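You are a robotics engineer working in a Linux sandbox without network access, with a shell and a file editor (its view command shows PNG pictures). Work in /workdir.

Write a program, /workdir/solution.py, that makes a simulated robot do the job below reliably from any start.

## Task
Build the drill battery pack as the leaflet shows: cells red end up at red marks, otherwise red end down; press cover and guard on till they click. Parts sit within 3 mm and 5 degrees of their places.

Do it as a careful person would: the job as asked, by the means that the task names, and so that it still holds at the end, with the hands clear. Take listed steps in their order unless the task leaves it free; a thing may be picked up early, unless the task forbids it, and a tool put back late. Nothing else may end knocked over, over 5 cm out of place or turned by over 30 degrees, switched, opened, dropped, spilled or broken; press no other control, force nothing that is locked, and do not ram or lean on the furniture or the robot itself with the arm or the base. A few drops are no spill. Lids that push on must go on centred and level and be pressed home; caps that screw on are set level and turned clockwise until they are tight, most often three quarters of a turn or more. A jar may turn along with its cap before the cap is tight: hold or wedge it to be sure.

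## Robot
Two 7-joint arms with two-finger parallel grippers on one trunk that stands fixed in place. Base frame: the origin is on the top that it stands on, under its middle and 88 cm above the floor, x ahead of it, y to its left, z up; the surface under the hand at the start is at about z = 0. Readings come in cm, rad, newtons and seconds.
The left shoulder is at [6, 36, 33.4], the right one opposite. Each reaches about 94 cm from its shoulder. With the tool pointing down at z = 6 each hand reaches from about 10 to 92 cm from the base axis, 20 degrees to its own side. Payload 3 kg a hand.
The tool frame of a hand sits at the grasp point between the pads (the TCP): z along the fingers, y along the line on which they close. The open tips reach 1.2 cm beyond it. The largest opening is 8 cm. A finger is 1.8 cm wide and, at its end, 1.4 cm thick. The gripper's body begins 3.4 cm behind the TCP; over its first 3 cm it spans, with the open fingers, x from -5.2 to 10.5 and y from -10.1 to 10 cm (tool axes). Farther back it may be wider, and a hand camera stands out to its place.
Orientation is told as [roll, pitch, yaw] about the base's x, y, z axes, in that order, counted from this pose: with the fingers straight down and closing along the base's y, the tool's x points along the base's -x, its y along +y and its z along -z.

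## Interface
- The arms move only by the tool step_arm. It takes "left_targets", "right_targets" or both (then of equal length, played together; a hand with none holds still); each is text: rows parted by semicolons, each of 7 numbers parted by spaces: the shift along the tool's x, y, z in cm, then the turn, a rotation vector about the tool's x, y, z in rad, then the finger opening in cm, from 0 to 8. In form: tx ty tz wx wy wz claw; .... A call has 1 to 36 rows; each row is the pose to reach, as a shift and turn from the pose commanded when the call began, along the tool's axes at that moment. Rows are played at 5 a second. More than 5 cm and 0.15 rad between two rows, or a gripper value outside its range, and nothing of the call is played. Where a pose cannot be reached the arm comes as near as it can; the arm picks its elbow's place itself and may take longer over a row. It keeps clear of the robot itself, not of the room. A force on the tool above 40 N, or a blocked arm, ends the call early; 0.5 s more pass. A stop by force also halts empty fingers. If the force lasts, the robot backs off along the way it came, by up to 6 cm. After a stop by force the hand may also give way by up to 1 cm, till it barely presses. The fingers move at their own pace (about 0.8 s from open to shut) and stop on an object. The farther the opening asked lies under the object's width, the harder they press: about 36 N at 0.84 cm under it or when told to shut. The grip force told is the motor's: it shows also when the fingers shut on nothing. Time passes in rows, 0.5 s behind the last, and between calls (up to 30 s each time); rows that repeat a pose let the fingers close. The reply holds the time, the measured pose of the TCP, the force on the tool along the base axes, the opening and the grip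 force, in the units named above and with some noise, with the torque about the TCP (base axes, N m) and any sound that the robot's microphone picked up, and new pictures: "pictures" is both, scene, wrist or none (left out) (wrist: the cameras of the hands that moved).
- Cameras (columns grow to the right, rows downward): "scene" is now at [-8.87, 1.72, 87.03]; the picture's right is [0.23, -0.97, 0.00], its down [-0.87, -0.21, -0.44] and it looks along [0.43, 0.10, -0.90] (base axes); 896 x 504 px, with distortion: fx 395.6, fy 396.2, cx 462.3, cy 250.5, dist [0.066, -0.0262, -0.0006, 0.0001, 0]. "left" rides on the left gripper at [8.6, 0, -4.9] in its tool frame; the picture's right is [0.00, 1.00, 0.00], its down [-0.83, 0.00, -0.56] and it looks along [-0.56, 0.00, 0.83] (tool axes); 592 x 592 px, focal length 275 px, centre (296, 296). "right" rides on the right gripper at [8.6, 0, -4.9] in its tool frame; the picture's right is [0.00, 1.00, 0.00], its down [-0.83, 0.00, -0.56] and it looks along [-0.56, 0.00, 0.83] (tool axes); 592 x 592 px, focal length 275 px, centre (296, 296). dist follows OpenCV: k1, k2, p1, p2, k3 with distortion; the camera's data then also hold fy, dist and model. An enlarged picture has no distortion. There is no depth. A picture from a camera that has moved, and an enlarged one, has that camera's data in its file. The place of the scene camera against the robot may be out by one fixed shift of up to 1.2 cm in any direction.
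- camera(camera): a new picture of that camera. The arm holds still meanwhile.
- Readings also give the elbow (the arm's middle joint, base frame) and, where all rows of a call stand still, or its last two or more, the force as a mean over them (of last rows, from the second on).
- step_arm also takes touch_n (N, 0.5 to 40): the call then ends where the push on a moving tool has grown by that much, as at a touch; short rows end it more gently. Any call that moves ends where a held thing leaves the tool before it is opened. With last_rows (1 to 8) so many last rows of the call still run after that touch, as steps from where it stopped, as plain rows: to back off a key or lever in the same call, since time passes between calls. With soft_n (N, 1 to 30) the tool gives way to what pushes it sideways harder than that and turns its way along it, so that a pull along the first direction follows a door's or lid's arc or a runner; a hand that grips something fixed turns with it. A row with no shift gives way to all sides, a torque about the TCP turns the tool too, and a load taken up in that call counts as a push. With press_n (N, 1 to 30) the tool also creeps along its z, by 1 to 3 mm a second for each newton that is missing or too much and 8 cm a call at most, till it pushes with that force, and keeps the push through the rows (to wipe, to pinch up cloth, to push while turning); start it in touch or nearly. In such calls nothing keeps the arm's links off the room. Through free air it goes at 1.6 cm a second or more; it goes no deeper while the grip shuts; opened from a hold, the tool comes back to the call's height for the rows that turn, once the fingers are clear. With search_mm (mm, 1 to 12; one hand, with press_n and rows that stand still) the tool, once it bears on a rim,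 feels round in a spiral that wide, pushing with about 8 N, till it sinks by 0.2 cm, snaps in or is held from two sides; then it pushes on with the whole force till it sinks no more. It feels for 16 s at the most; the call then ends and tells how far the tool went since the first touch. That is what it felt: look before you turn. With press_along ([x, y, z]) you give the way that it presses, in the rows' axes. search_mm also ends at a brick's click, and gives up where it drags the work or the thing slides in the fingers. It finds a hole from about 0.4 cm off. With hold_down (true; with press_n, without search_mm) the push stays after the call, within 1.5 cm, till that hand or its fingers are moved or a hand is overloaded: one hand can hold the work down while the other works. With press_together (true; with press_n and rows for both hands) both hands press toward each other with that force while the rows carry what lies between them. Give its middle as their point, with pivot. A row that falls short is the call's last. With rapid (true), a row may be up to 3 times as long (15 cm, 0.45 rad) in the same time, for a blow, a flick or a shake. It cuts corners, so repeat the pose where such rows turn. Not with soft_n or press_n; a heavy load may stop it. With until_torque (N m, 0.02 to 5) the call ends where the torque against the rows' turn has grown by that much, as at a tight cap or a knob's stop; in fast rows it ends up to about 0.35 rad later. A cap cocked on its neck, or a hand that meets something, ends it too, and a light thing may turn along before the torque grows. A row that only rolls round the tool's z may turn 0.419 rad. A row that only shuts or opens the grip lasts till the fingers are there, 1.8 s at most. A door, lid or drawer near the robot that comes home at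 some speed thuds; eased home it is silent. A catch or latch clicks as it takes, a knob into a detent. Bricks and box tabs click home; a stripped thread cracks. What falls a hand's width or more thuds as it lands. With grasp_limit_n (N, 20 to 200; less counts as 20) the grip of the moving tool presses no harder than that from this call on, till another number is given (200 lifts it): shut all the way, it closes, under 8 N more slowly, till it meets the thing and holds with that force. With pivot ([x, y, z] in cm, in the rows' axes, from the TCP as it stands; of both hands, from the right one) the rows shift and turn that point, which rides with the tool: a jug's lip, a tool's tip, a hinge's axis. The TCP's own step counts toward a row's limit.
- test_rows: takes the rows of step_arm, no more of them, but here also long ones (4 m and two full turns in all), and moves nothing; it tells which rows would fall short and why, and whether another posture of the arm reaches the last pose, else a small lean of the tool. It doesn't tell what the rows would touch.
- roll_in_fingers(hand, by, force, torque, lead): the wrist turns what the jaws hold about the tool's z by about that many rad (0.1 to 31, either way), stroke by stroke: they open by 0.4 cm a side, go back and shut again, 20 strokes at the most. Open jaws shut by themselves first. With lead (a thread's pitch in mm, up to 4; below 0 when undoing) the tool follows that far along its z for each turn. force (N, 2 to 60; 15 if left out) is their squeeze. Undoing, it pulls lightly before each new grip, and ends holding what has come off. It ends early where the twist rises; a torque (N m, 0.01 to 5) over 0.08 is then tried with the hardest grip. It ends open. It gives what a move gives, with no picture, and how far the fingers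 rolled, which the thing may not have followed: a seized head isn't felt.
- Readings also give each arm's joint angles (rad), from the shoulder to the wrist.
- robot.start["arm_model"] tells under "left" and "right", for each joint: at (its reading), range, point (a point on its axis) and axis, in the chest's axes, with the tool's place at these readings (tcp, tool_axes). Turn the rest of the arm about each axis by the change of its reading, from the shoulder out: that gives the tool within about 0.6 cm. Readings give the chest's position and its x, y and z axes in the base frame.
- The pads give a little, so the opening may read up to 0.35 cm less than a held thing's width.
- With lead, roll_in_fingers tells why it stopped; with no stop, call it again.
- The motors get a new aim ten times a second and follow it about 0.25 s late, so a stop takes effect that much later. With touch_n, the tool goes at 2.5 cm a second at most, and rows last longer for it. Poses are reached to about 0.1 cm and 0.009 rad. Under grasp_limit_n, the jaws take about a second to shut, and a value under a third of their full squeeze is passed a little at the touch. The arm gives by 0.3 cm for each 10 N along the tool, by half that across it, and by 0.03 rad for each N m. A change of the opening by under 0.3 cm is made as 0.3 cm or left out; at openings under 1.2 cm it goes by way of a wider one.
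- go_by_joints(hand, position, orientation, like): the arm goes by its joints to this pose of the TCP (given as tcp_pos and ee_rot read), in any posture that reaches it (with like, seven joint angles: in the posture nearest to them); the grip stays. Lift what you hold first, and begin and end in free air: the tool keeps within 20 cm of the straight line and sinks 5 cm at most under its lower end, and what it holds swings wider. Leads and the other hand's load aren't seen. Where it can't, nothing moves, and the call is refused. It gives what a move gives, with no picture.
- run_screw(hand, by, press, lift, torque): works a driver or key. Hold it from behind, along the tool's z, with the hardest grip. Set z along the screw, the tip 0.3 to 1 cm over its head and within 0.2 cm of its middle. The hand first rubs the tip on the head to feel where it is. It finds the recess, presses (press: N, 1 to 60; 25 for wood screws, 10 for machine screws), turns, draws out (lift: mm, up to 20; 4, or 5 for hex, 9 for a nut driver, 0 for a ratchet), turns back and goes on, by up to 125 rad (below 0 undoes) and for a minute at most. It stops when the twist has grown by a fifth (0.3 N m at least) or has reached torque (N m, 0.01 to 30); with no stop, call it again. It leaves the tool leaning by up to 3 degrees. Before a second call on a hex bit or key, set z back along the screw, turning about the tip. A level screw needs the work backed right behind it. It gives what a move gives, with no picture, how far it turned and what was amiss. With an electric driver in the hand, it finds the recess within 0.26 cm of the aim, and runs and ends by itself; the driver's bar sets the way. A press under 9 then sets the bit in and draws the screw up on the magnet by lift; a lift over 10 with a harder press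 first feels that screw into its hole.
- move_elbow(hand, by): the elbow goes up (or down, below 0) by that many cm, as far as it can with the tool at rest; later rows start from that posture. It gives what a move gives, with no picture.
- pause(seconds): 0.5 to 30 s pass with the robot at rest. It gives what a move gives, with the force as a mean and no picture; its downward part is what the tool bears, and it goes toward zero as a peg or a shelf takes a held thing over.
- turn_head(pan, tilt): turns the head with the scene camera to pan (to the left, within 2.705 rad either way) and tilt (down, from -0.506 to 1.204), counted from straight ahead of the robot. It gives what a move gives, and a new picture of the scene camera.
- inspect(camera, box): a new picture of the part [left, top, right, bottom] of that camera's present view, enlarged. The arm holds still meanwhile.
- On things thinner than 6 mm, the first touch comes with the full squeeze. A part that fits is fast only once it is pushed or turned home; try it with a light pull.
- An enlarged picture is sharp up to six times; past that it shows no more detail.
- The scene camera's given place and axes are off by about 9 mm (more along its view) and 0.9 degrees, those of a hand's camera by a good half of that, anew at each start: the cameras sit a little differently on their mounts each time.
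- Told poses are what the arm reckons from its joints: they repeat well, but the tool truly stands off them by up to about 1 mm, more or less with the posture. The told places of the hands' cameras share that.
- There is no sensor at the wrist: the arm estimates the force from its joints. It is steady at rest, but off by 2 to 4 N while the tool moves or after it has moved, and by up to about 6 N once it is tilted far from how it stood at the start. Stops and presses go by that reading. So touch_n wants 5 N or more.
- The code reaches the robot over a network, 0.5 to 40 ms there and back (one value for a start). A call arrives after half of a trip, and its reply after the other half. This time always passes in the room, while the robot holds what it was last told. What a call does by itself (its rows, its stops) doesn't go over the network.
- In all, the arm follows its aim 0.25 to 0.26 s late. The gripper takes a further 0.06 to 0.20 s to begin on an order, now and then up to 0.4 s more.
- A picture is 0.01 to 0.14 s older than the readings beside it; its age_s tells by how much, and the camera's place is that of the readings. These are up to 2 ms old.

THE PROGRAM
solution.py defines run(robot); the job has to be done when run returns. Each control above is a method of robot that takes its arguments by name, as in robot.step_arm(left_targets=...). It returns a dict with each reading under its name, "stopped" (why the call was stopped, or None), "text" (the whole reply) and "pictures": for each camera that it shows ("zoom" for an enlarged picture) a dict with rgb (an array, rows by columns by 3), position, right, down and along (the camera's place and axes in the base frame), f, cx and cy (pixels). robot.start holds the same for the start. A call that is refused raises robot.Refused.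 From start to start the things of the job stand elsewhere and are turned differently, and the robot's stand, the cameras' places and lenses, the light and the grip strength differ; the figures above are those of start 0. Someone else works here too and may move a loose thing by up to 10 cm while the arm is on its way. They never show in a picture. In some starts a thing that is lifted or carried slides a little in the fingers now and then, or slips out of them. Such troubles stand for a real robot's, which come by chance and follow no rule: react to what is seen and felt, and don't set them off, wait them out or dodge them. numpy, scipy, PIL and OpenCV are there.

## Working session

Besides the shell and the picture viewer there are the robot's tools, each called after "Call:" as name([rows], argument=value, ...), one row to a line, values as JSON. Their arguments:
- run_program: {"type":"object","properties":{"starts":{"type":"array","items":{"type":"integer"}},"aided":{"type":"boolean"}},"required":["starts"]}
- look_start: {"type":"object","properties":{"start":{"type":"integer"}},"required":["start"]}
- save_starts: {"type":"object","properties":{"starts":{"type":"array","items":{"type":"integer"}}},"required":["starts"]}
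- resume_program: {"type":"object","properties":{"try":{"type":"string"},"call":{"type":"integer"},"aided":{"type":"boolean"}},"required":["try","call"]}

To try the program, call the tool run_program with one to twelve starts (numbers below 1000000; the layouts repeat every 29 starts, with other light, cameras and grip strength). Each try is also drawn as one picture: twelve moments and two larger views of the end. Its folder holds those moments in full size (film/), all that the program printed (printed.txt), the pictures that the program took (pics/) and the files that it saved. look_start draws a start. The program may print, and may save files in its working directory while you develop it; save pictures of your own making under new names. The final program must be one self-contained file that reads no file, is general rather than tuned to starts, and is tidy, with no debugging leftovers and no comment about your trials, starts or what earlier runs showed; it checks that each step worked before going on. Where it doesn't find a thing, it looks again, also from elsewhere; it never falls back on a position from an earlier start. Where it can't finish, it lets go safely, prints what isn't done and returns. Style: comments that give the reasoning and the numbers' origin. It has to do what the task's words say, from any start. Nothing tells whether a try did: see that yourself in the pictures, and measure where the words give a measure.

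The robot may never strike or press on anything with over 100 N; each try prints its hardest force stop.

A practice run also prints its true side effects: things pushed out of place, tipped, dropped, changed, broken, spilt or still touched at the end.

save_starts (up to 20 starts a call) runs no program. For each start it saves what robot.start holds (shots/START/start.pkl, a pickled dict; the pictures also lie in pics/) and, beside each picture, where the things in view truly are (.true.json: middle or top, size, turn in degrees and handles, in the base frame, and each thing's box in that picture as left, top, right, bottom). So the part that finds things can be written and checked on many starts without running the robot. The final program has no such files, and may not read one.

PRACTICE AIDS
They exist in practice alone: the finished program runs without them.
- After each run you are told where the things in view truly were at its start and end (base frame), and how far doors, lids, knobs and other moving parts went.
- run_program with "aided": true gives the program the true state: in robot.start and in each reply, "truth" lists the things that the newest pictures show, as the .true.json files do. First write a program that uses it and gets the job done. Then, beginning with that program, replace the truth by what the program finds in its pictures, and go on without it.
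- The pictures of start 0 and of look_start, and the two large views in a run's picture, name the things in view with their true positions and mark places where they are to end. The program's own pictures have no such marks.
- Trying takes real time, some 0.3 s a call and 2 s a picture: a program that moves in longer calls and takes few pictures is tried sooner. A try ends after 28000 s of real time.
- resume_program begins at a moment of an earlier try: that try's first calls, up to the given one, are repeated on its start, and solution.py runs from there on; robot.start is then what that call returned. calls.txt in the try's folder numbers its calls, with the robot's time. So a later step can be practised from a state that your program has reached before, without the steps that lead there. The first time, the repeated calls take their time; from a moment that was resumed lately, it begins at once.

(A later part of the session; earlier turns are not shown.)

```bash
cd /workdir && wc -l src/*.py
```

```text
   134 src/a_base.py
   341 src/b_view.py
   318 src/c_scene.py
   220 src/d_arm.py
    21 src/dev_common.py
    48 src/dev_drop.py
    89 src/dev_hooks.py
    22 src/dev_inject.py
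    33 src/dev_survey.py
     5 src/dev_sv2.py
    44 src/dev_x1.py
    24 src/dev_x10.py
    25 src/dev_x11.py
    68 src/dev_x2.py
    31 src/dev_x3.py
    26 src/dev_x4.py
    19 src/dev_x5.py
    24 src/dev_x6.py
    23 src/dev_x7.py
    30 src/dev_x8.py
    39 src/dev_x9.py
   296 src/e_plan.py
   645 src/f_job.py
  2525 total
```

```bash
cd /workdir && cat src/a_base.py src/d_arm.py
```

```text
"""Build the drill battery pack: back row, front row, link plate, cover, guard.

Lengths are in cm and angles in rad; a pose is a 4 x 4 matrix in the base frame.
All measuring is done with the hand cameras, which are first calibrated on the case.
"""
from collections import namedtuple
from copy import copy
from functools import lru_cache
from itertools import product

import cv2
import numpy as np
from scipy import ndimage
from scipy.optimize import least_squares
from scipy.spatial import cKDTree
from scipy.spatial.transform import Rotation

PI = np.pi

# Sizes of the parts, measured by fitting outlines to calibrated pictures. "Half" sizes run from
# the middle. A part's frame lies in the middle of its underside, with x along its length and
# pointing to the end with the tower. The case's frame lies in its top face, the cell's in its
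# middle with z pointing to the red end.
BOARD_TOP = 0.9                     # the job board's thickness; the bench is z = 0
CASE_TOP, CASE_HALF = 3.3, (8.2, 3.8)
PITCH, ROW, POCKET_HALF = 2.64, 2.07, 1.17
MARK_HALF = (1.14, 0.863)           # a red and a white mark together
PIN_X, PIN_TOP = 7.1, 3.3
CELL_R, CELL_HALF, BEVEL = 1.1, 2.15, 0.1
BAND, CONTACT_R = 1.29, (0.88, 0.45)  # where the red starts; the contacts on the green and the red end
PLATE_HALF, PLATE_THICK = (7.7, 3.4), 0.3
TOWER_X, TOWER_HALF, TOWER_TOP = 2.6, (1.3, 1.1), 4.5
COVER_HALF, COVER_TOP = (8.55, 4.15), 5.0
CHIMNEY_HALF, CHIMNEY_BORE, CHIMNEY_TOP = (1.7, 1.5), (1.4, 1.2), 7.2
GUARD_HALF, GUARD_TOP = (1.7, 1.5), 1.5

# Each part as upright prisms: middle (x), half size, corner radius, bottom, top, colour.
SHAPES = {
    'cell': [(0, (CELL_R, CELL_R), CELL_R, -CELL_HALF, CELL_HALF, 'cell')],
    'plate': [(0, PLATE_HALF, 0.43, 0, PLATE_THICK, 'blue'), (TOWER_X, TOWER_HALF, 0.05, PLATE_THICK, TOWER_TOP, 'dark')],
    'cover': [(0, COVER_HALF, 0.52, 0, COVER_TOP, 'red'), (TOWER_X, CHIMNEY_HALF, 0.05, COVER_TOP, CHIMNEY_TOP, 'red')],
    'guard': [(0, GUARD_HALF, 0.28, 0, GUARD_TOP, 'yellow')],
    'case': [(0, (8.5, 4.1), 0.4, -2.4, -1.1, 'dark'), (0, CASE_HALF, 0.4, -1.1, 0, 'dark')]
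            + [(x, (0.3, 0.3), 0.3, 0, PIN_TOP, 'dark') for x in (-PIN_X, PIN_X)],
}
# The fittings in the case's frame: x range, y range and top above the bench.
BOARD = ((-34.5, 34.5), (-7.1, 15.2), BOARD_TOP)
TRAY = ((-33.8, -9.0), (2.6, 12.8), 1.45)
JIG = ((-9.9, 9.9), (-5.4, 5.4), 2.1)
CASE = ((-8.2, 8.2), (-3.8, 3.8), CASE_TOP)

# The hand, from the robot's data sheet.
TIP = 1.2                           # the fingertips reach this far beyond the TCP
DOWN = np.diag([-1.0, 1.0, -1.0])   # the tool's axes at roll, pitch, yaw = 0
CAMERA_PLACE = np.array([8.6, 0.0, -4.9])
CAMERA_AXES = Rotation.from_matrix([[0, -0.8267, -0.5627], [1, 0, 0], [0, -0.5627, 0.8267]]).as_matrix()


class Trouble(Exception):
    """A step did not work out; the text says which."""


# ---------------------------------------------------------------- geometry

def pose(place=(0, 0, 0), axes=np.eye(3)):
    result = np.eye(4)
    result[:3, :3], result[:3, 3] = axes, place
    return result


def shift(x=0.0, y=0.0, z=0.0):
    return pose((x, y, z))


def turn(x=0.0, y=0.0, z=0.0):
    return pose(axes=Rotation.from_rotvec([x, y, z]).as_matrix())


def step(six):
    """The pose made of a shift and a rotation vector."""
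    return pose(six[:3], cv2.Rodrigues(np.array(six[3:6], float))[0])


def between(start, end):
    """The shift and rotation vector from one pose to another, along the first one's axes."""
    change = inverse(start) @ end
    return np.r_[change[:3, 3], Rotation.from_matrix(change[:3, :3]).as_rotvec()]


def spun(frame, count):
    return [frame @ turn(z=2 * PI * k / count) for k in range(count)]


def spins(axis, angles):
    return Rotation.from_rotvec(np.outer(np.nan_to_num(angles), axis))


def inverse(frame):
    return pose(-frame[:3, :3].T @ frame[:3, 3], frame[:3, :3].T)


def apply(frame, points):
    return np.asarray(points, float) @ frame[:3, :3].T + frame[:3, 3]


def apply_all(frames, points):
    return points @ frames[:, :3, :3].transpose(0, 2, 1) + frames[:, None, :3, 3]


def unit(vector):
    return vector / np.maximum(np.linalg.norm(vector, axis=-1, keepdims=True), 1e-9)


def length(vector):
    return float(np.linalg.norm(vector))


def heading(frame):
    return float(np.arctan2(frame[1, 0], frame[0, 0]))


def tool_pose(place, yaw=0.0, pitch=0.0):
    return shift(*place) @ turn(z=yaw) @ turn(y=pitch) @ pose(axes=DOWN)


def at_height(frame, z):
    return shift(z=z - frame[2, 3]) @ frame


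def block(xs, ys, zs, gap=0.6):
    """Points that fill the box with these ranges, no farther apart than gap."""
    axes = [np.linspace(low, high, int(np.ceil(abs(high - low) / gap)) + 1) for low, high in (xs, ys, zs)]
    return np.stack(np.meshgrid(*axes, indexing='ij'), -1).reshape(-1, 3)


# ---------------------------------------------------------------- the arms

LINK_SKIN = 6.5 * unit(block((-1, 1), (-1, 1), (-1, -0.01), 0.7))   # the links are about 13 cm thick
HAND_TOP = np.array([(0, 0, -20.7)])                # where the last axis passes the wrist, in the tool frame


def hanging(tool):
    return tool[..., 2, 2] < -0.6


def angle_about(axis, start, end):
    """The angle about an axis from one direction to another."""
    return np.arctan2(np.cross(start, end) @ axis, (start * end).sum(-1) - (start @ axis) * (end @ axis))


def two_turns(outer, inner, start, end, flip):
    """The angles about two square axes that bring start to end; flip picks one of two answers."""
    a, b = end @ outer, start @ inner
    c = flip * np.sqrt((end ** 2).sum(-1) - a ** 2 - b ** 2)
    halfway = a[..., None] * outer + np.asarray(b)[..., None] * inner + c[..., None] * np.cross(outer, inner)
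    return angle_about(outer, halfway, end), angle_about(inner, start, halfway)


class Arm:
    """One arm: its kinematics, its moves and its camera."""

    def __init__(self, robot, side):
        self.robot, self.side, self.camera = robot, side, Camera()
        model = robot.start['arm_model'][side]
        chest = pose(robot.start['chest position'], np.array(robot.start['chest axes']).T)
        self.rest, (self.low, self.high) = np.array(model['at']), np.array(model['range']).T
        self.pivots, self.axes = apply(chest, model['point']), unit(np.array(model['axis']) @ chest[:3, :3].T)
        self.rest_tool = chest @ pose(model['tcp'], Rotation.from_matrix(np.array(model['tool_axes']).T).as_matrix())
        self.flange = apply(inverse(self.rest_tool), self.pivots[6])    # in the tool frame
        self.clicks = 0                                 # how many the microphone has heard in this arm's moves
        self.note(robot.start)
        self.aim, self.grip = self.tool, 8.0
        self.load = self.hold = self.first_hold = None  # the part in the fingers, how they hold it and how they took it
        self.case, self.parked = None, False            # the case's pose as this arm has measured it

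    def note(self, reply):
        side = self.side
        self.tool = pose(reply[side + '_tcp_pos'], Rotation.from_euler('xyz', reply[side + '_ee_rot']).as_matrix() @ DOWN)
        self.joints, self.opening = np.array(reply[side + '_joint angles']), reply[side + '_opening']
        self.reply = reply
        self.clicks += any(line.startswith('heard') and ('snap' in line or 'click' in line) for line in reply['text'].split('\n'))

    # -- kinematics

    def forward(self, joints):
        """Tool poses, joint pivots and joint axes for a batch of postures."""
        count = len(joints)
        spin, move = np.tile(np.eye(3), (count, 1, 1)), np.zeros((count, 3))
        pivots, axes = np.zeros((count, 7, 3)), np.zeros((count, 7, 3))
        for k, (pivot, axis) in enumerate(zip(self.pivots, self.axes)):
            pivots[:, k], axes[:, k] = spin @ pivot + move, spin @ axis
            spin = spin @ Rotation.from_rotvec(np.outer(joints[:, k] - self.rest[k], axis)).as_matrix()
            move = pivots[:, k] - spin @ pivot
        tools = np.tile(np.eye(4), (count, 1, 1))
        tools[:, :3, :3], tools[:, :3, 3] = spin @ self.rest_tool[:3, :3], spin @ self.rest_tool[:3, 3] + move
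        return tools, pivots, axes

    def postures(self, goal):
        """All postures that reach a pose, in closed form, for every 0.04 rad of the last joint.

        Axes 1 to 3 meet in the shoulder and axes 5 and 6 in the wrist. So the distance between
        the two gives joint 4, the shoulder's bearing from the hand gives 5 and 6, and the turn
        that is left gives 1 to 3.
        """
        axes, (shoulder, elbow, wrist, flange) = self.axes, self.pivots[[0, 3, 4, 6]]
        change = goal @ inverse(self.rest_tool)
        q7 = np.tile(np.arange(self.low[6], self.high[6], 0.04) - self.rest[6], 4)
        flips = np.repeat([[1, 1], [1, -1], [-1, 1], [-1, -1]], len(q7) // 4, axis=0).T
        seen = spins(axes[6], q7).apply(apply(inverse(change), shoulder) - flange) + flange - wrist
        upper, lower = shoulder - elbow, wrist - elbow
        with np.errstate(invalid='ignore'):             # NaN marks what is out of reach
            bend = np.arccos((upper @ upper + lower @ lower - (seen ** 2).sum(1)) / (2 * length(upper) * length(lower)))
            now = angle_about(axes[3], upper, lower) % (2 * PI)
            q4 = 2 * PI - bend - now
            q5, q6 = two_turns(axes[4], axes[5], seen, spins(axes[3], -q4).apply(upper) - lower, flips[0])
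            left = Rotation.from_matrix(change[:3, :3]) * (
                spins(axes[3], q4) * spins(axes[4], q5) * spins(axes[5], q6) * spins(axes[6], q7)).inv()
            q1, q2 = two_turns(axes[0], axes[1], axes[2], left.apply(axes[2]), flips[1])
            q3 = angle_about(axes[2], axes[1], ((spins(axes[0], q1) * spins(axes[1], q2)).inv() * left).apply(axes[1]))
            joints = (np.c_[q1, q2, q3, q4, q5, q6, q7] + self.rest - self.low) % (2 * PI) + self.low
            joints = joints[((joints > self.low + 0.04) & (joints < self.high - 0.04)).all(1)]
        # With the upper arm twisted round, swings go wide. With the wrist twisted round beyond a
        # hanging hand, the robot would soon meet its own body.
        joints = joints[(abs(joints[:, 2]) < 2.1) & ((abs(joints[:, 4]) < 1.6) | ~hanging(goal))]
        if min(length(point[:2] - shoulder[:2] * (1, -1)) for point in (goal[:3, 3], *apply(goal, HAND_TOP))) < 27:
            joints = joints[joints[:, 2] * np.sign(shoulder[1]) < -0.2]     # so near the other arm, it keeps the elbow forward
        return joints

    def strain(self, joints):
        """How far postures are from easy ones.

        Easy means elbow up, not stretched out, and 0.3 rad of room to every stop, for closer to
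        a stop the arm starts to swing its elbow on its own. The last joint needs more, as it has
        to make up for any such swing.
        """
        _, q2, q3, q4, q5, _, _ = joints.T
        crowded = np.maximum(np.r_[[0.3] * 6, 0.55] - np.minimum(self.high - joints, joints - self.low), 0)
        return ((1.5 * np.sin(q2) * np.sin(q3)) ** 2 + (0.8 * q3) ** 2 + (0.4 * q5) ** 2
                + (5 * np.maximum(1.1 - q4, 0)) ** 2 + ((8 * crowded) ** 2).sum(-1))

    def crowding(self, tools):
        """The costs of poses of the tool near an arm's base, where the robot keeps the hand off.

        By test_rows, the top of a hanging hand stays 29 from the axis of its own base and the rest
        of it 10. From the other base the forearm stays 22.5 and the hand 12. Each bound costs about 4.
        """
        own, other = self.pivots[0, :2], self.pivots[0, :2] * (1, -1)
        hand, top = apply_all(tools, HAND_POINTS)[..., :2], apply_all(tools, HAND_TOP)[..., :2]
        forearm = own + np.linspace(0.7, 1, 7)[:, None] * (top - own)
        gaps = np.array([np.linalg.norm(points - base, axis=2).min(1)
                         for points, base in ((top, own), (hand, own), (forearm, other), (hand, other))]).T
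        costs = np.maximum(2 - (gaps - (29, 10, 22.5, 12)) / (1.5, 0.75, 1, 1), 0) ** 2
        return costs.sum(1) * hanging(tools)

    def porch(self, tool):
        """A low pose moved out to 24 from the nearer base, where the hand can rise past that arm's shoulder."""
        away = (tool[:3, 3] - abs(self.pivots[0]) * (1, np.sign(tool[1, 3]), 1)) * (1, 1, 0)
        return shift(*unit(away) * max(24 - length(away), 0)) @ tool if tool[2, 3] < 24 else tool

    def posture(self, goal, near=None, chart=None):
        """The easiest posture for a pose, near a given one and clear of what the chart shows, or None."""
        choice = self.postures(goal)
        choice = choice[np.argsort(self.strain(choice) + (0 if near is None else 3 * ((choice - near) ** 2).sum(1)))[:30]]
        if chart and len(choice):
            choice = choice[chart.room(self.link_points(choice)) > 1]
        return choice[0] if len(choice) else None

    def link_points(self, joints):
        """Points under and beside the wrist and the forearm, for a batch of postures."""
        _, pivots, axes = self.forward(joints)
        elbow, wrist, flange = pivots[:, 3], pivots[:, 4], pivots[:, 6]
        middles = [flange, wrist, wrist + 6 * axes[:, 5], wrist - 6 * axes[:, 5]] + [wrist + k * (elbow - wrist) for k in (0.25, 0.5)]
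        return (np.stack(middles, 1)[:, :, None] + LINK_SKIN).reshape(len(joints), -1, 3)

    # -- moves

    def rows(self, goals, pace, hold=0):
        """Rows along straight lines through the goals, pace cm a row at most."""
        poses, last = [], self.aim
        for goal in goals:
            way = between(last, goal)
            count = max(1, int(np.ceil(max(length(way[:3]) / pace, length(way[3:]) / 0.13))))
            poses += [last @ step(way * (k + 1) / count) for k in range(count)]
            last = goal
        return poses + [last] * hold

    def text(self, poses):
        return {self.side + '_targets': ';'.join(' '.join('%.4f' % v for v in (*between(self.aim, row), self.grip))
                                                 for row in poses)}

    def can_glide(self, *goals):
        return 'fall short' not in self.robot.test_rows(**self.text(goals))['text']

    def glide(self, *goals, pace=3.0, hold=0, **options):
        """Straight moves. Returns whether the tool got there without a stop."""
        poses = self.rows(goals, pace, hold)
        for first in range(0, len(poses), 36):
            part = poses[first:first + 36]
            self.note(self.robot.step_arm(**self.text(part), **options))
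            lag = between(part[-1], self.tool)
            there, short = length(lag[:3]) < 0.2 and length(lag[3:]) < 0.015, 'out of reach' in self.reply['text']
            arrived = not self.reply['stopped'] and (there or not short)    # a last row that fell short may catch up
            # Rows count from the commanded pose, which is only known while the tool follows it.
            self.aim = part[-1] if arrived and there and not short else self.tool
            if not arrived:
                return False
        return True

    def push(self, force, rows, **options):
        """Presses straight down for so many rows."""
        self.note(self.robot.step_arm(**self.text([self.aim] * rows), press_n=force,
                                      press_along=(-self.aim[2, :3]).tolist(), **options))
        self.aim = self.tool

        self.grip = opening
        self.glide(self.aim, hold=1)

    def raise_elbow(self):
        self.note(self.robot.move_elbow(hand=self.side, by=30))
        self.aim = self.tool

    def swing(self, goal, joints):
        """A move by joints. Returns whether the tool got there, or None if the robot refused the move."""
        axes = goal[:3, :3] @ DOWN
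        yaw = heading(axes)
        level = turn(z=-yaw)[:3, :3] @ axes
        angles = np.arctan2(-level[1, 2], level[1, 1]), np.arctan2(-level[2, 0], level[0, 0]), yaw
        try:
            self.note(self.robot.go_by_joints(hand=self.side, position=goal[:3, 3].tolist(), like=joints.tolist(),
                                              orientation=[float(angle) for angle in angles]))
        except self.robot.Refused:
            return None
        arrived = length(between(goal, self.tool)[:3]) < 0.3 and not self.reply['stopped']
        self.aim = goal if arrived else self.tool
        return arrived

    def look(self, points=None):
        """A picture: the whole view, or enlarged to just hold these points."""
        if points is None:
            picture = self.robot.camera(camera=self.side)['pictures'][self.side]
        else:
            whole = self.robot.start['pictures'][self.side]
            size = whole['rgb'].shape[0]
            spots = View(whole, self.tool, self.opening, self.camera).project(points)
            half = int(np.clip(np.ptp(spots, axis=0).max() / 2 + 5, size / 8, size / 2))
            x, y = np.clip((spots.min(0) + spots.max(0)) / 2, half, size - half).astype(int).tolist()
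            picture = self.robot.inspect(camera=self.side, box=[x - half, y - half, x + half, y + half])['pictures']['zoom']
        return self.view(picture)

    def view(self, picture):
        # The camera's told axes have more digits than the tool's, so they give the tool's turn.
        axes = Rotation.from_matrix(np.array([picture['right'], picture['down'], picture['along']]).T).as_matrix()
        return View(picture, pose(self.tool[:3, 3], axes @ CAMERA_AXES.T), self.opening, self.camera)
```

```bash
cd /workdir && cat src/e_plan.py
```

```text
# ---------------------------------------------------------------- planning

# A way to hold a part: its pose in the tool frame, its width between the pads, how much wider the
# fingers open to take it, and a cost.
Hold = namedtuple('Hold', 'frame width gap cost')
Hold.opening = property(lambda hold: min(hold.width + hold.gap, 8))
# A pose of one arm for taking or leaving a part.
Stand = namedtuple('Stand', 'cost arm hold tool joints')
NOWHERE = Stand(np.inf, None, None, None, None)
# Which part to move, and the stands at which that begins and ends.
Route = namedtuple('Route', 'cost part pick place')

CELL_GRIP = 2.2                     # room for the fingertips along a cell: half its length, and less than stands out of a pocket
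# Gaps. With the narrow one a finger fits between the two rows of cells, the loose one spans the
# guard's diagonal, and the full one opens the hand all the way.
NARROW, WIDE, LOOSE, FULL = 0.6, 1.4, 2.6, 8
PITCHES = (0, 0.25, -0.25, -0.35, 0.45, -0.45, -0.53, 0.65, 0.75)
# Costs for keeping none, one, two, ... of the chart's margins.
FINGER_COSTS = np.array([np.inf, 1.5, 0.6, 0.1, 0, 0])
HAND_COSTS = np.array([np.inf, 8, 3, 1, 0.3, 0])
HANDOVER_COST, DETOUR_COST, WORST_COST = 2.5, 3, 30
# A finger that pushes a part starts this far short of it. A shove moves it by once or twice the width of the box on the hand.
RUN_UP, SHOVES = 0.5, (3.5, 7.0)


def tip_depth(pitch):
    """How far the fingertips' lowest edge lies under the TCP, with 0.25 to spare."""
    return TIP * np.cos(pitch) + 0.9 * abs(np.sin(pitch)) + 0.25


def cell_hold(red_free, lean=0.0, offset=0.0, grip=CELL_GRIP):
    """A cell held by one end; the other end leans this far from the tool's z, away from the camera."""
    frame = turn(y=-lean) @ shift(offset, 0, CELL_HALF - grip + tip_depth(lean)) @ turn(x=0 if red_free else PI)
    return Hold(frame, 2 * CELL_R, WIDE, 0.0)


def box_of(guard):
    """The guard as a box on whichever face it lies: its middle with z turned up, in its own frame, and its half size."""
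    axes = max((turn(x=x * PI / 2, y=y * PI / 2) for x, y in ((0, 0), (2, 0), (1, 0), (-1, 0), (0, 1), (0, -1))),
               key=lambda axes: (guard.frame @ axes)[2, 2])
    return middle('guard') @ axes, abs(axes[:3, :3].T) @ (*GUARD_HALF, GUARD_TOP / 2)


def box_hold(box, half, quarter, pitch=0.0, rise=0.0, back=0.0):
    """A box held from above, 2 deep at most. The grip may be higher, or farther back on the side that the hand leans to."""
    place = back * np.sign(pitch), 0, max(half[2] - 2, tip_depth(pitch) - half[2]) + rise
    return Hold(inverse(box @ turn(z=quarter * PI / 2) @ tool_pose(place, 0, pitch)), 2 * half[1 - quarter % 2], WIDE,
                4 * pitch ** 2 + 4 * rise + 2.5 * back)


def holds(part):
    """The ways to hold a part as it lies. Leaning gains reach and room; a deep grip outlasts a slide."""
    if part.kind == 'cell' and part.upright:
        ways = [cell_hold(part.frame[2, 2] < 0, lean)._replace(cost=4 * lean ** 2 + 2 * (lean < 0))
                for lean in (0, 0.25, -0.2, 0.45, 0.65)]
    elif part.kind == 'cell':
        ways = [cell_hold(red_free, PI / 2 - pitch, tip_depth(pitch) - CELL_R + rise, grip)
                ._replace(cost=2 * pitch ** 2 + 4 * rise + 2 * abs(CELL_GRIP - grip))
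                for pitch, rise, grip, red_free in product((0, 0.15, 0.25, 0.32, 0.36, 0.4, 0.44, 0.6, 0.8), (0, 0.3, 0.5),
                                                           (2.6, CELL_GRIP, 1.9, 1.6), (False, True))]
    elif part.kind == 'guard':
        box, half = box_of(part)                        # on its side it is taken high, so that its foot can be set down first
        ways = [box_hold(box, half, quarter, pitch, rise + 1.5 * (half[2] - GUARD_TOP / 2), back)
                for pitch, rise, back, quarter in product(PITCHES, (0, 0.35, 0.6), (0, 0.8, 1.5), range(4)) if pitch or not back]
    else:
        x, half, _, low, high, _ = SHAPES[part.kind][-1]    # the tower or the chimney
        ways = [box_hold(shift(x, 0, (low + high) / 2), (*half, (high - low) / 2), quarter, pitch)
                for pitch, quarter in product(PITCHES, range(4))]
    extra = {NARROW: 3, LOOSE: 3, FULL: 4} if part.kind == 'guard' or part.kind == 'cell' and not part.upright else {NARROW: 3}
    return ways + [way._replace(gap=gap, cost=way.cost + cost) for gap, cost in extra.items() for way in ways]


def alike(part, hold):
    """The poses as which a part can be taken from above with this hold, and their costs.

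    A cell looks the same in many. And fingers that are wide apart may come down askew or off to
    one side, where the hand has more room, since they turn and sweep a light part as they close.
    """
    ways = [(part.frame, 0)]
    if part.kind == 'cell' and part.upright:
        ways = [(frame, 0) for frame in spun(part.frame, 24)]
    elif part.kind == 'cell':
        level = part.frame @ turn(z=np.arctan2(-part.frame[2, 1], -part.frame[2, 0]))   # its x points down
        yaws = (0.2, -0.2, 0.4, -0.4) if hold.gap == LOOSE else (0, 0.08, -0.08, 0.16, -0.16) if hold.gap == FULL else (0,)
        ways = [(level @ turn(x=yaw) @ turn(z=roll), 6 * yaw ** 2) for yaw in yaws for roll in (0, 0.08, -0.08)]
    elif part.kind == 'guard' and hold.gap >= LOOSE:    # far askew, it would jam on two corners and spring out later
        box = box_of(part)[0]
        now = part.frame @ box                          # and if it leans on an edge, a sweep may tip it over
        ways = [(shift(*now[:3, 3]) @ turn(z=heading(now) + yaw) @ inverse(box), 24 * yaw ** 2 + 4 * (hold.gap == FULL and now[2, 2] < 0.99))
                for yaw in np.linspace(-0.6, 0.6, 13)]
    if hold.gap == FULL:
        aside = ((hold.opening - hold.width) / 2 - RUN_UP) * hold.frame[1, :3]          # along the tool's y
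        ways = [(frame @ shift(*share * aside), cost) for frame, cost in ways for share in (0.6, -0.6, 1, -1)]
    return zip(*ways)


def stand_costs(tools, opening, chart):
    """The costs of poses of the tool for coming close to things."""
    return (FINGER_COSTS[chart.room(apply_all(tools, finger_points(opening)), 0)]
            + HAND_COSTS[chart.room(apply_all(tools, HAND_POINTS))])


def headroom(points, height, chart):
    """How many of the chart's margins stay clear straight above these points, from a height on."""
    return chart.room(np.maximum(points, (-np.inf, -np.inf, height)), 0)


def sidestep(tool, hold, kind, chart):
    """The level shift that takes a part, just raised, from under whatever hangs over it or the shut fingers."""
    load, hand = apply(tool @ hold.frame, skin(kind, 0.8)), apply(tool, HAND_POINTS)
    held = np.r_[load, apply(tool, finger_points(hold.width))]
    best, most = np.zeros(3), (headroom(held, load[:, 2].max(), chart), np.inf)
    for distance, way in product((1.2, 2.4, 3.6), spun(np.eye(4), 16)) if most[0] < 3 else ():
        move = distance * way[:3, 0]
        rooms = chart.room(held + move, 0), chart.room(hand + np.linspace(0, move, 7)[1:, None], 0).min()
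        if (min(rooms), max(rooms)) > most:
            best, most = move, (min(rooms), max(rooms))
    return best


def best_stand(arm, hold, frames, opening, chart, limit=WORST_COST, avoid=(), extras=0):
    """The cheapest clear and reachable pose with the held part at one of the frames, which may cost extras.

    Room is quick to look up and postures are slow to find, so the search goes in the order of
    room and ends where no later pose can gain 0.4 on the best one.
    """
    tools = np.reshape(frames, (-1, 4, 4)) @ inverse(hold.frame)
    span = np.linalg.norm(apply_all(tools, arm.flange[None])[:, 0] - arm.pivots[0], axis=1)
    possible = (span < 86) & (tools[:, 2, 2] < 0.9)     # stretched out, the arm spans 86 to its flange
    tools, span = tools[possible], span[possible]
    if not len(tools):
        return NOWHERE
    costs = (stand_costs(tools, opening, chart) + arm.crowding(tools) + np.broadcast_to(extras, possible.shape)[possible]
             + 4 * np.maximum(tools[:, 2, 2], 0)                                # pointing up, the wrist hangs low
             + 0.1 * (1 - tools[:, :3, 0] @ arm.aim[:3, 0]))                    # a short turn is quicker
    for side, tried in avoid:                           # after a failure, another turn of the hand, and then the other arm
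        if side == arm.side:
            costs += 5 * (np.linalg.norm((tools - tried) * (5, 5, 5, 1), axis=(1, 2)) < 2.5)
            costs += 2 * (np.linalg.norm(tools[:, :3, 3] - tried[:3, 3], axis=1) < 4)
    best = NOWHERE
    for k in np.argsort(costs + 0.01 * abs(span - 50)):
        if costs[k] + 0.4 > min(best.cost, limit):
            break
        joints = arm.posture(tools[k], chart=chart)
        if joints is None:
            continue
        # Close to the shoulder, the way straight up can be harder on the arm than the pose itself.
        line = [joints]
        for rise, tool in ((7, tools[k]), (14, tools[k]), (25, arm.porch(tools[k]))) if span[k] < 35 else ():
            line.append(None if line[-1] is None else arm.posture(shift(z=rise) @ tool, line[-1]))
        cost = costs[k] + (np.inf if line[-1] is None else arm.strain(np.array(line)).max())
        if cost < min(best.cost, limit):
            best = Stand(cost, arm, hold, tools[k], joints)
    return best


def free_end(kind, hold):
    """1 if a held part's z points away from the hand, else -1."""
    return np.sign(hold.frame[:3, 2] @ (hold.frame @ middle(kind))[:3, 3])


def other_end(kind, hold):
    """How the second hand holds a part that it has taken by the free end.

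    On the guard it has the other two sides. On a cell 0.4 is left between the hands' fingertips.
    """
    if kind == 'guard':
        return box_hold(middle(kind), (*GUARD_HALF, GUARD_TOP / 2), int(abs(hold.frame[1, 1]) > 0.7))
    way = free_end(kind, hold)
    tips = way * apply(inverse(hold.frame), [(-0.9, 0, TIP), (0.9, 0, TIP)])[:, 2]
    return cell_hold(way < 0, grip=min(CELL_GRIP, CELL_HALF - tips.max() - 0.15))


def best_route(arms, scene, parts, goals, avoid, limit=WORST_COST, exact=True):
    """The cheapest route of one of the parts to one of the goals, or None.

    If the two stands are of different arms, the part changes hands in between, which turns it over.
    """
    chart, best, places = Chart(scene), None, {}

    def place_for(arm, hold):
        key = arm.side, hold.frame.round(3).tobytes()
        if key not in places:
            places[key] = best_stand(arm, hold, goals, hold.width + NARROW / 2, chart)
        return places[key]

    def serves(part, hold):
        # The guard is too small to show its lean in the fingers, so for the pack it is taken level, square and centred.
        return not exact or part.kind != 'guard' or (part.frame[2, 2] > 0.997 and hold.gap < LOOSE
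                                                     and length(inverse(hold.frame)[:2, 3]) < 0.1)

    def changes_hands(part):
        return (False, True) if part.kind == 'cell' else (part.kind == 'guard' and part.frame[2, 2] < -0.7,)

    parts = sorted(parts, key=lambda part: length(part.frame[:2, 3] - scene.case[:2, 3]))
    options = [(hold.cost + HANDOVER_COST * (giver is not taker), part, hold, giver, taker)
               for part in parts for hold in holds(part) for giver, taker in product(arms, arms)
               if serves(part, hold) and (giver is not taker) in changes_hands(part)]
    for cost, part, hold, giver, taker in sorted(options, key=lambda option: option[0]):
        if cost + 0.4 > limit:
            break
        place = place_for(taker, hold if giver is taker else other_end(part.kind, hold))
        cost += place.cost
        if cost + 0.4 < limit:
            frames, extras = alike(part, hold)
            pick = best_stand(giver, hold, frames, hold.opening, chart, limit - cost, avoid, np.array(extras))
            if pick.arm:
                limit = cost + pick.cost
                best = Route(limit, part, pick, place)
    return best


def shoves(arms, scene, part, avoid):
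    """The stands from which one finger of the open hand can push a part aside, each with the way it goes.

    The hand is then off to one side, and higher than in a grip, the more so as it rolls onto that
    finger. So it keeps clear of what hangs over the part.
    """
    if part.kind == 'guard':
        ways = spun(shift(*(part.frame @ middle('guard'))[:3, 3]) @ turn(z=heading(scene.case)), 12)
    elif part.kind == 'cell' and not part.upright:      # it rolls across its axis
        ways = spun(shift(*part.frame[:3, 3]) @ turn(z=np.arctan2(part.frame[1, 2], part.frame[0, 2])), 2)
    else:
        return []
    chart, found = Chart(scene, [part]), []
    for way in ways:                                    # the push goes along its y
        body = apply(inverse(way) @ part.frame, skin(part.kind, 0.8))
        # The fingertip's lowest corner pushes, best low down and at the part's middle. A finger's
        # face lies 4 from the hand's middle, and its back 5.4.
        options = list(product((0, 0.8, -0.8), (-0.5, -0.15, 0.2), ((4, 0), (4, 0.3), (-5.4, 0)), (0, PI), PITCHES))
        tools = np.array([way @ shift(x, body[:, 1].min() - RUN_UP, z) @ turn(x=roll) @ tool_pose((0, face, 0), yaw, pitch)
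                          @ shift(0.9 * np.sign(pitch), 0, -TIP) for x, z, (face, roll), yaw, pitch in options])
        costs, worst = np.array([0.5 * abs(x) + z + 0.5 + 2 * roll for x, z, (_, roll), _, _ in options]), 0
        for distance in np.arange(0, RUN_UP + max(SHOVES) + 0.1, 0.5):
            moved = shift(*distance * way[:3, 1])
            worst = np.maximum(worst, stand_costs(moved @ tools, 8, chart))
            if distance - RUN_UP in SHOVES and chart.room(apply(moved @ way, 0.5 * body), 0):     # the part needs room too
                easy = tools[costs + worst < (costs + worst).min() + 0.5]
                stand = min((best_stand(arm, Hold(np.eye(4), 8, 0, 0), easy, 8, chart, avoid=avoid) for arm in arms),
                            key=lambda each: each.cost)
                if stand.arm:
                    found.append((stand._replace(cost=max(stand.cost, (costs + worst).min())), (distance - RUN_UP) * way[:3, 1]))
    return found


def meetings(giver, taker, chart):
    """Pairs of stands, the easiest first, at which the taker has the free end of the giver's load."""
    hold = other_end(giver.load.kind, giver.hold)
    body = cKDTree(apply(inverse(giver.hold.frame), HAND_POINTS))
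    rolls = [roll for roll in (0, PI)                   # the hands stay 1.5 cm apart
             if body.query(apply(turn(z=roll) @ inverse(hold.frame), HAND_POINTS))[0].min() > 1.5]
    # The free end points across to the taker's side, midway between the two arms.
    across = np.sign(taker.pivots[0, 1]) * free_end(giver.load.kind, giver.hold)
    found = []
    for slope, slant, (x, z) in product((0, 0.5, -0.5), (0, 0.5, -0.5), ((38, 30), (34, 32))):
        if sum(give.cost + take.cost < 2.5 for give, take in found) > 3:
            break
        for frame in spun(shift(x, 0, z) @ turn(z=slant) @ turn(x=slope - across * PI / 2), 8):
            give = best_stand(giver, giver.hold, [frame], 4, chart, 5)
            if give.arm:
                take = best_stand(taker, hold, [frame @ turn(z=roll) for roll in rolls], 4, chart, 5)
                if take.arm:
                    found.append((give, take))
    return sorted(found, key=lambda pair: pair[0].cost + pair[1].cost)


def free_spots(arms, scene, part, anyhow=False):
    """Poses for a part on level wood, where a hand can take it again: fit for use, or else anyhow."""
    chart = Chart(scene, [part])
    grid = apply(at_height(scene.case, 0), block((-40, 44), (-6, 22), (0, 0), 1.5))
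    axes = turn(z=heading(scene.case))
    half = np.add(SHAPES[part.kind][0][1], 0.5 if part.kind in ('plate', 'cover') else 1.3)
    plan = grid[:, None] + apply(axes, block((-half[0], half[0]), (-half[1], half[1]), (0.3, 0.3), 0.8))
    on_board = scene.inside(BOARD, plan)
    grid[:, 2] = BOARD_TOP * on_board.any(1)
    plan[..., 2] += grid[:, 2:]
    grid = grid[(chart.room(plan, 0) > 1) & (on_board.all(1) == on_board.any(1))]
    turns = [np.array([shift(*spot) for spot in grid]) @ way @ tool_pose((0, 0, tip_depth(0))) for way in spun(axes, 4)]
    costs = np.minimum([stand_costs(tools, 5, chart) + np.min([arm.crowding(tools) for arm in arms], 0) for tools in turns], 3)
    costs = 3 * costs.min(0) + costs.sum(0) + np.linalg.norm(grid[:, :2] - (36, 5), axis=1) / 15    # midway between the arms
    spots = []
    for spot in grid[np.argsort(costs)]:
        if len(spots) < 4 and all(length(spot - other) > 5 for other in spots):
            spots.append(spot)
    rests = [turn()]
    if part.kind == 'cell':
        rests += [turn(x=PI)] + [turn(y=PI / 2)] * anyhow
    elif part.kind == 'guard' and abs(part.frame[2, 2]) < 0.7:  # from its side it is stood on one edge, and falls flat
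        rests = [way @ turn(x=0.6) @ inverse(way) for way in spun(turn(), 4)]
    elif part.kind == 'guard' and anyhow:
        rests += [turn(x=PI)]
    rests = [shift(z=-apply(rest, skin(part.kind, 0.8))[:, 2].min()) @ rest for rest in rests]
    return [frame @ rest for spot in spots for rest in rests
            for frame in spun(shift(*spot) @ axes, {'cell': 8, 'guard': 4}.get(part.kind, 2))]
```

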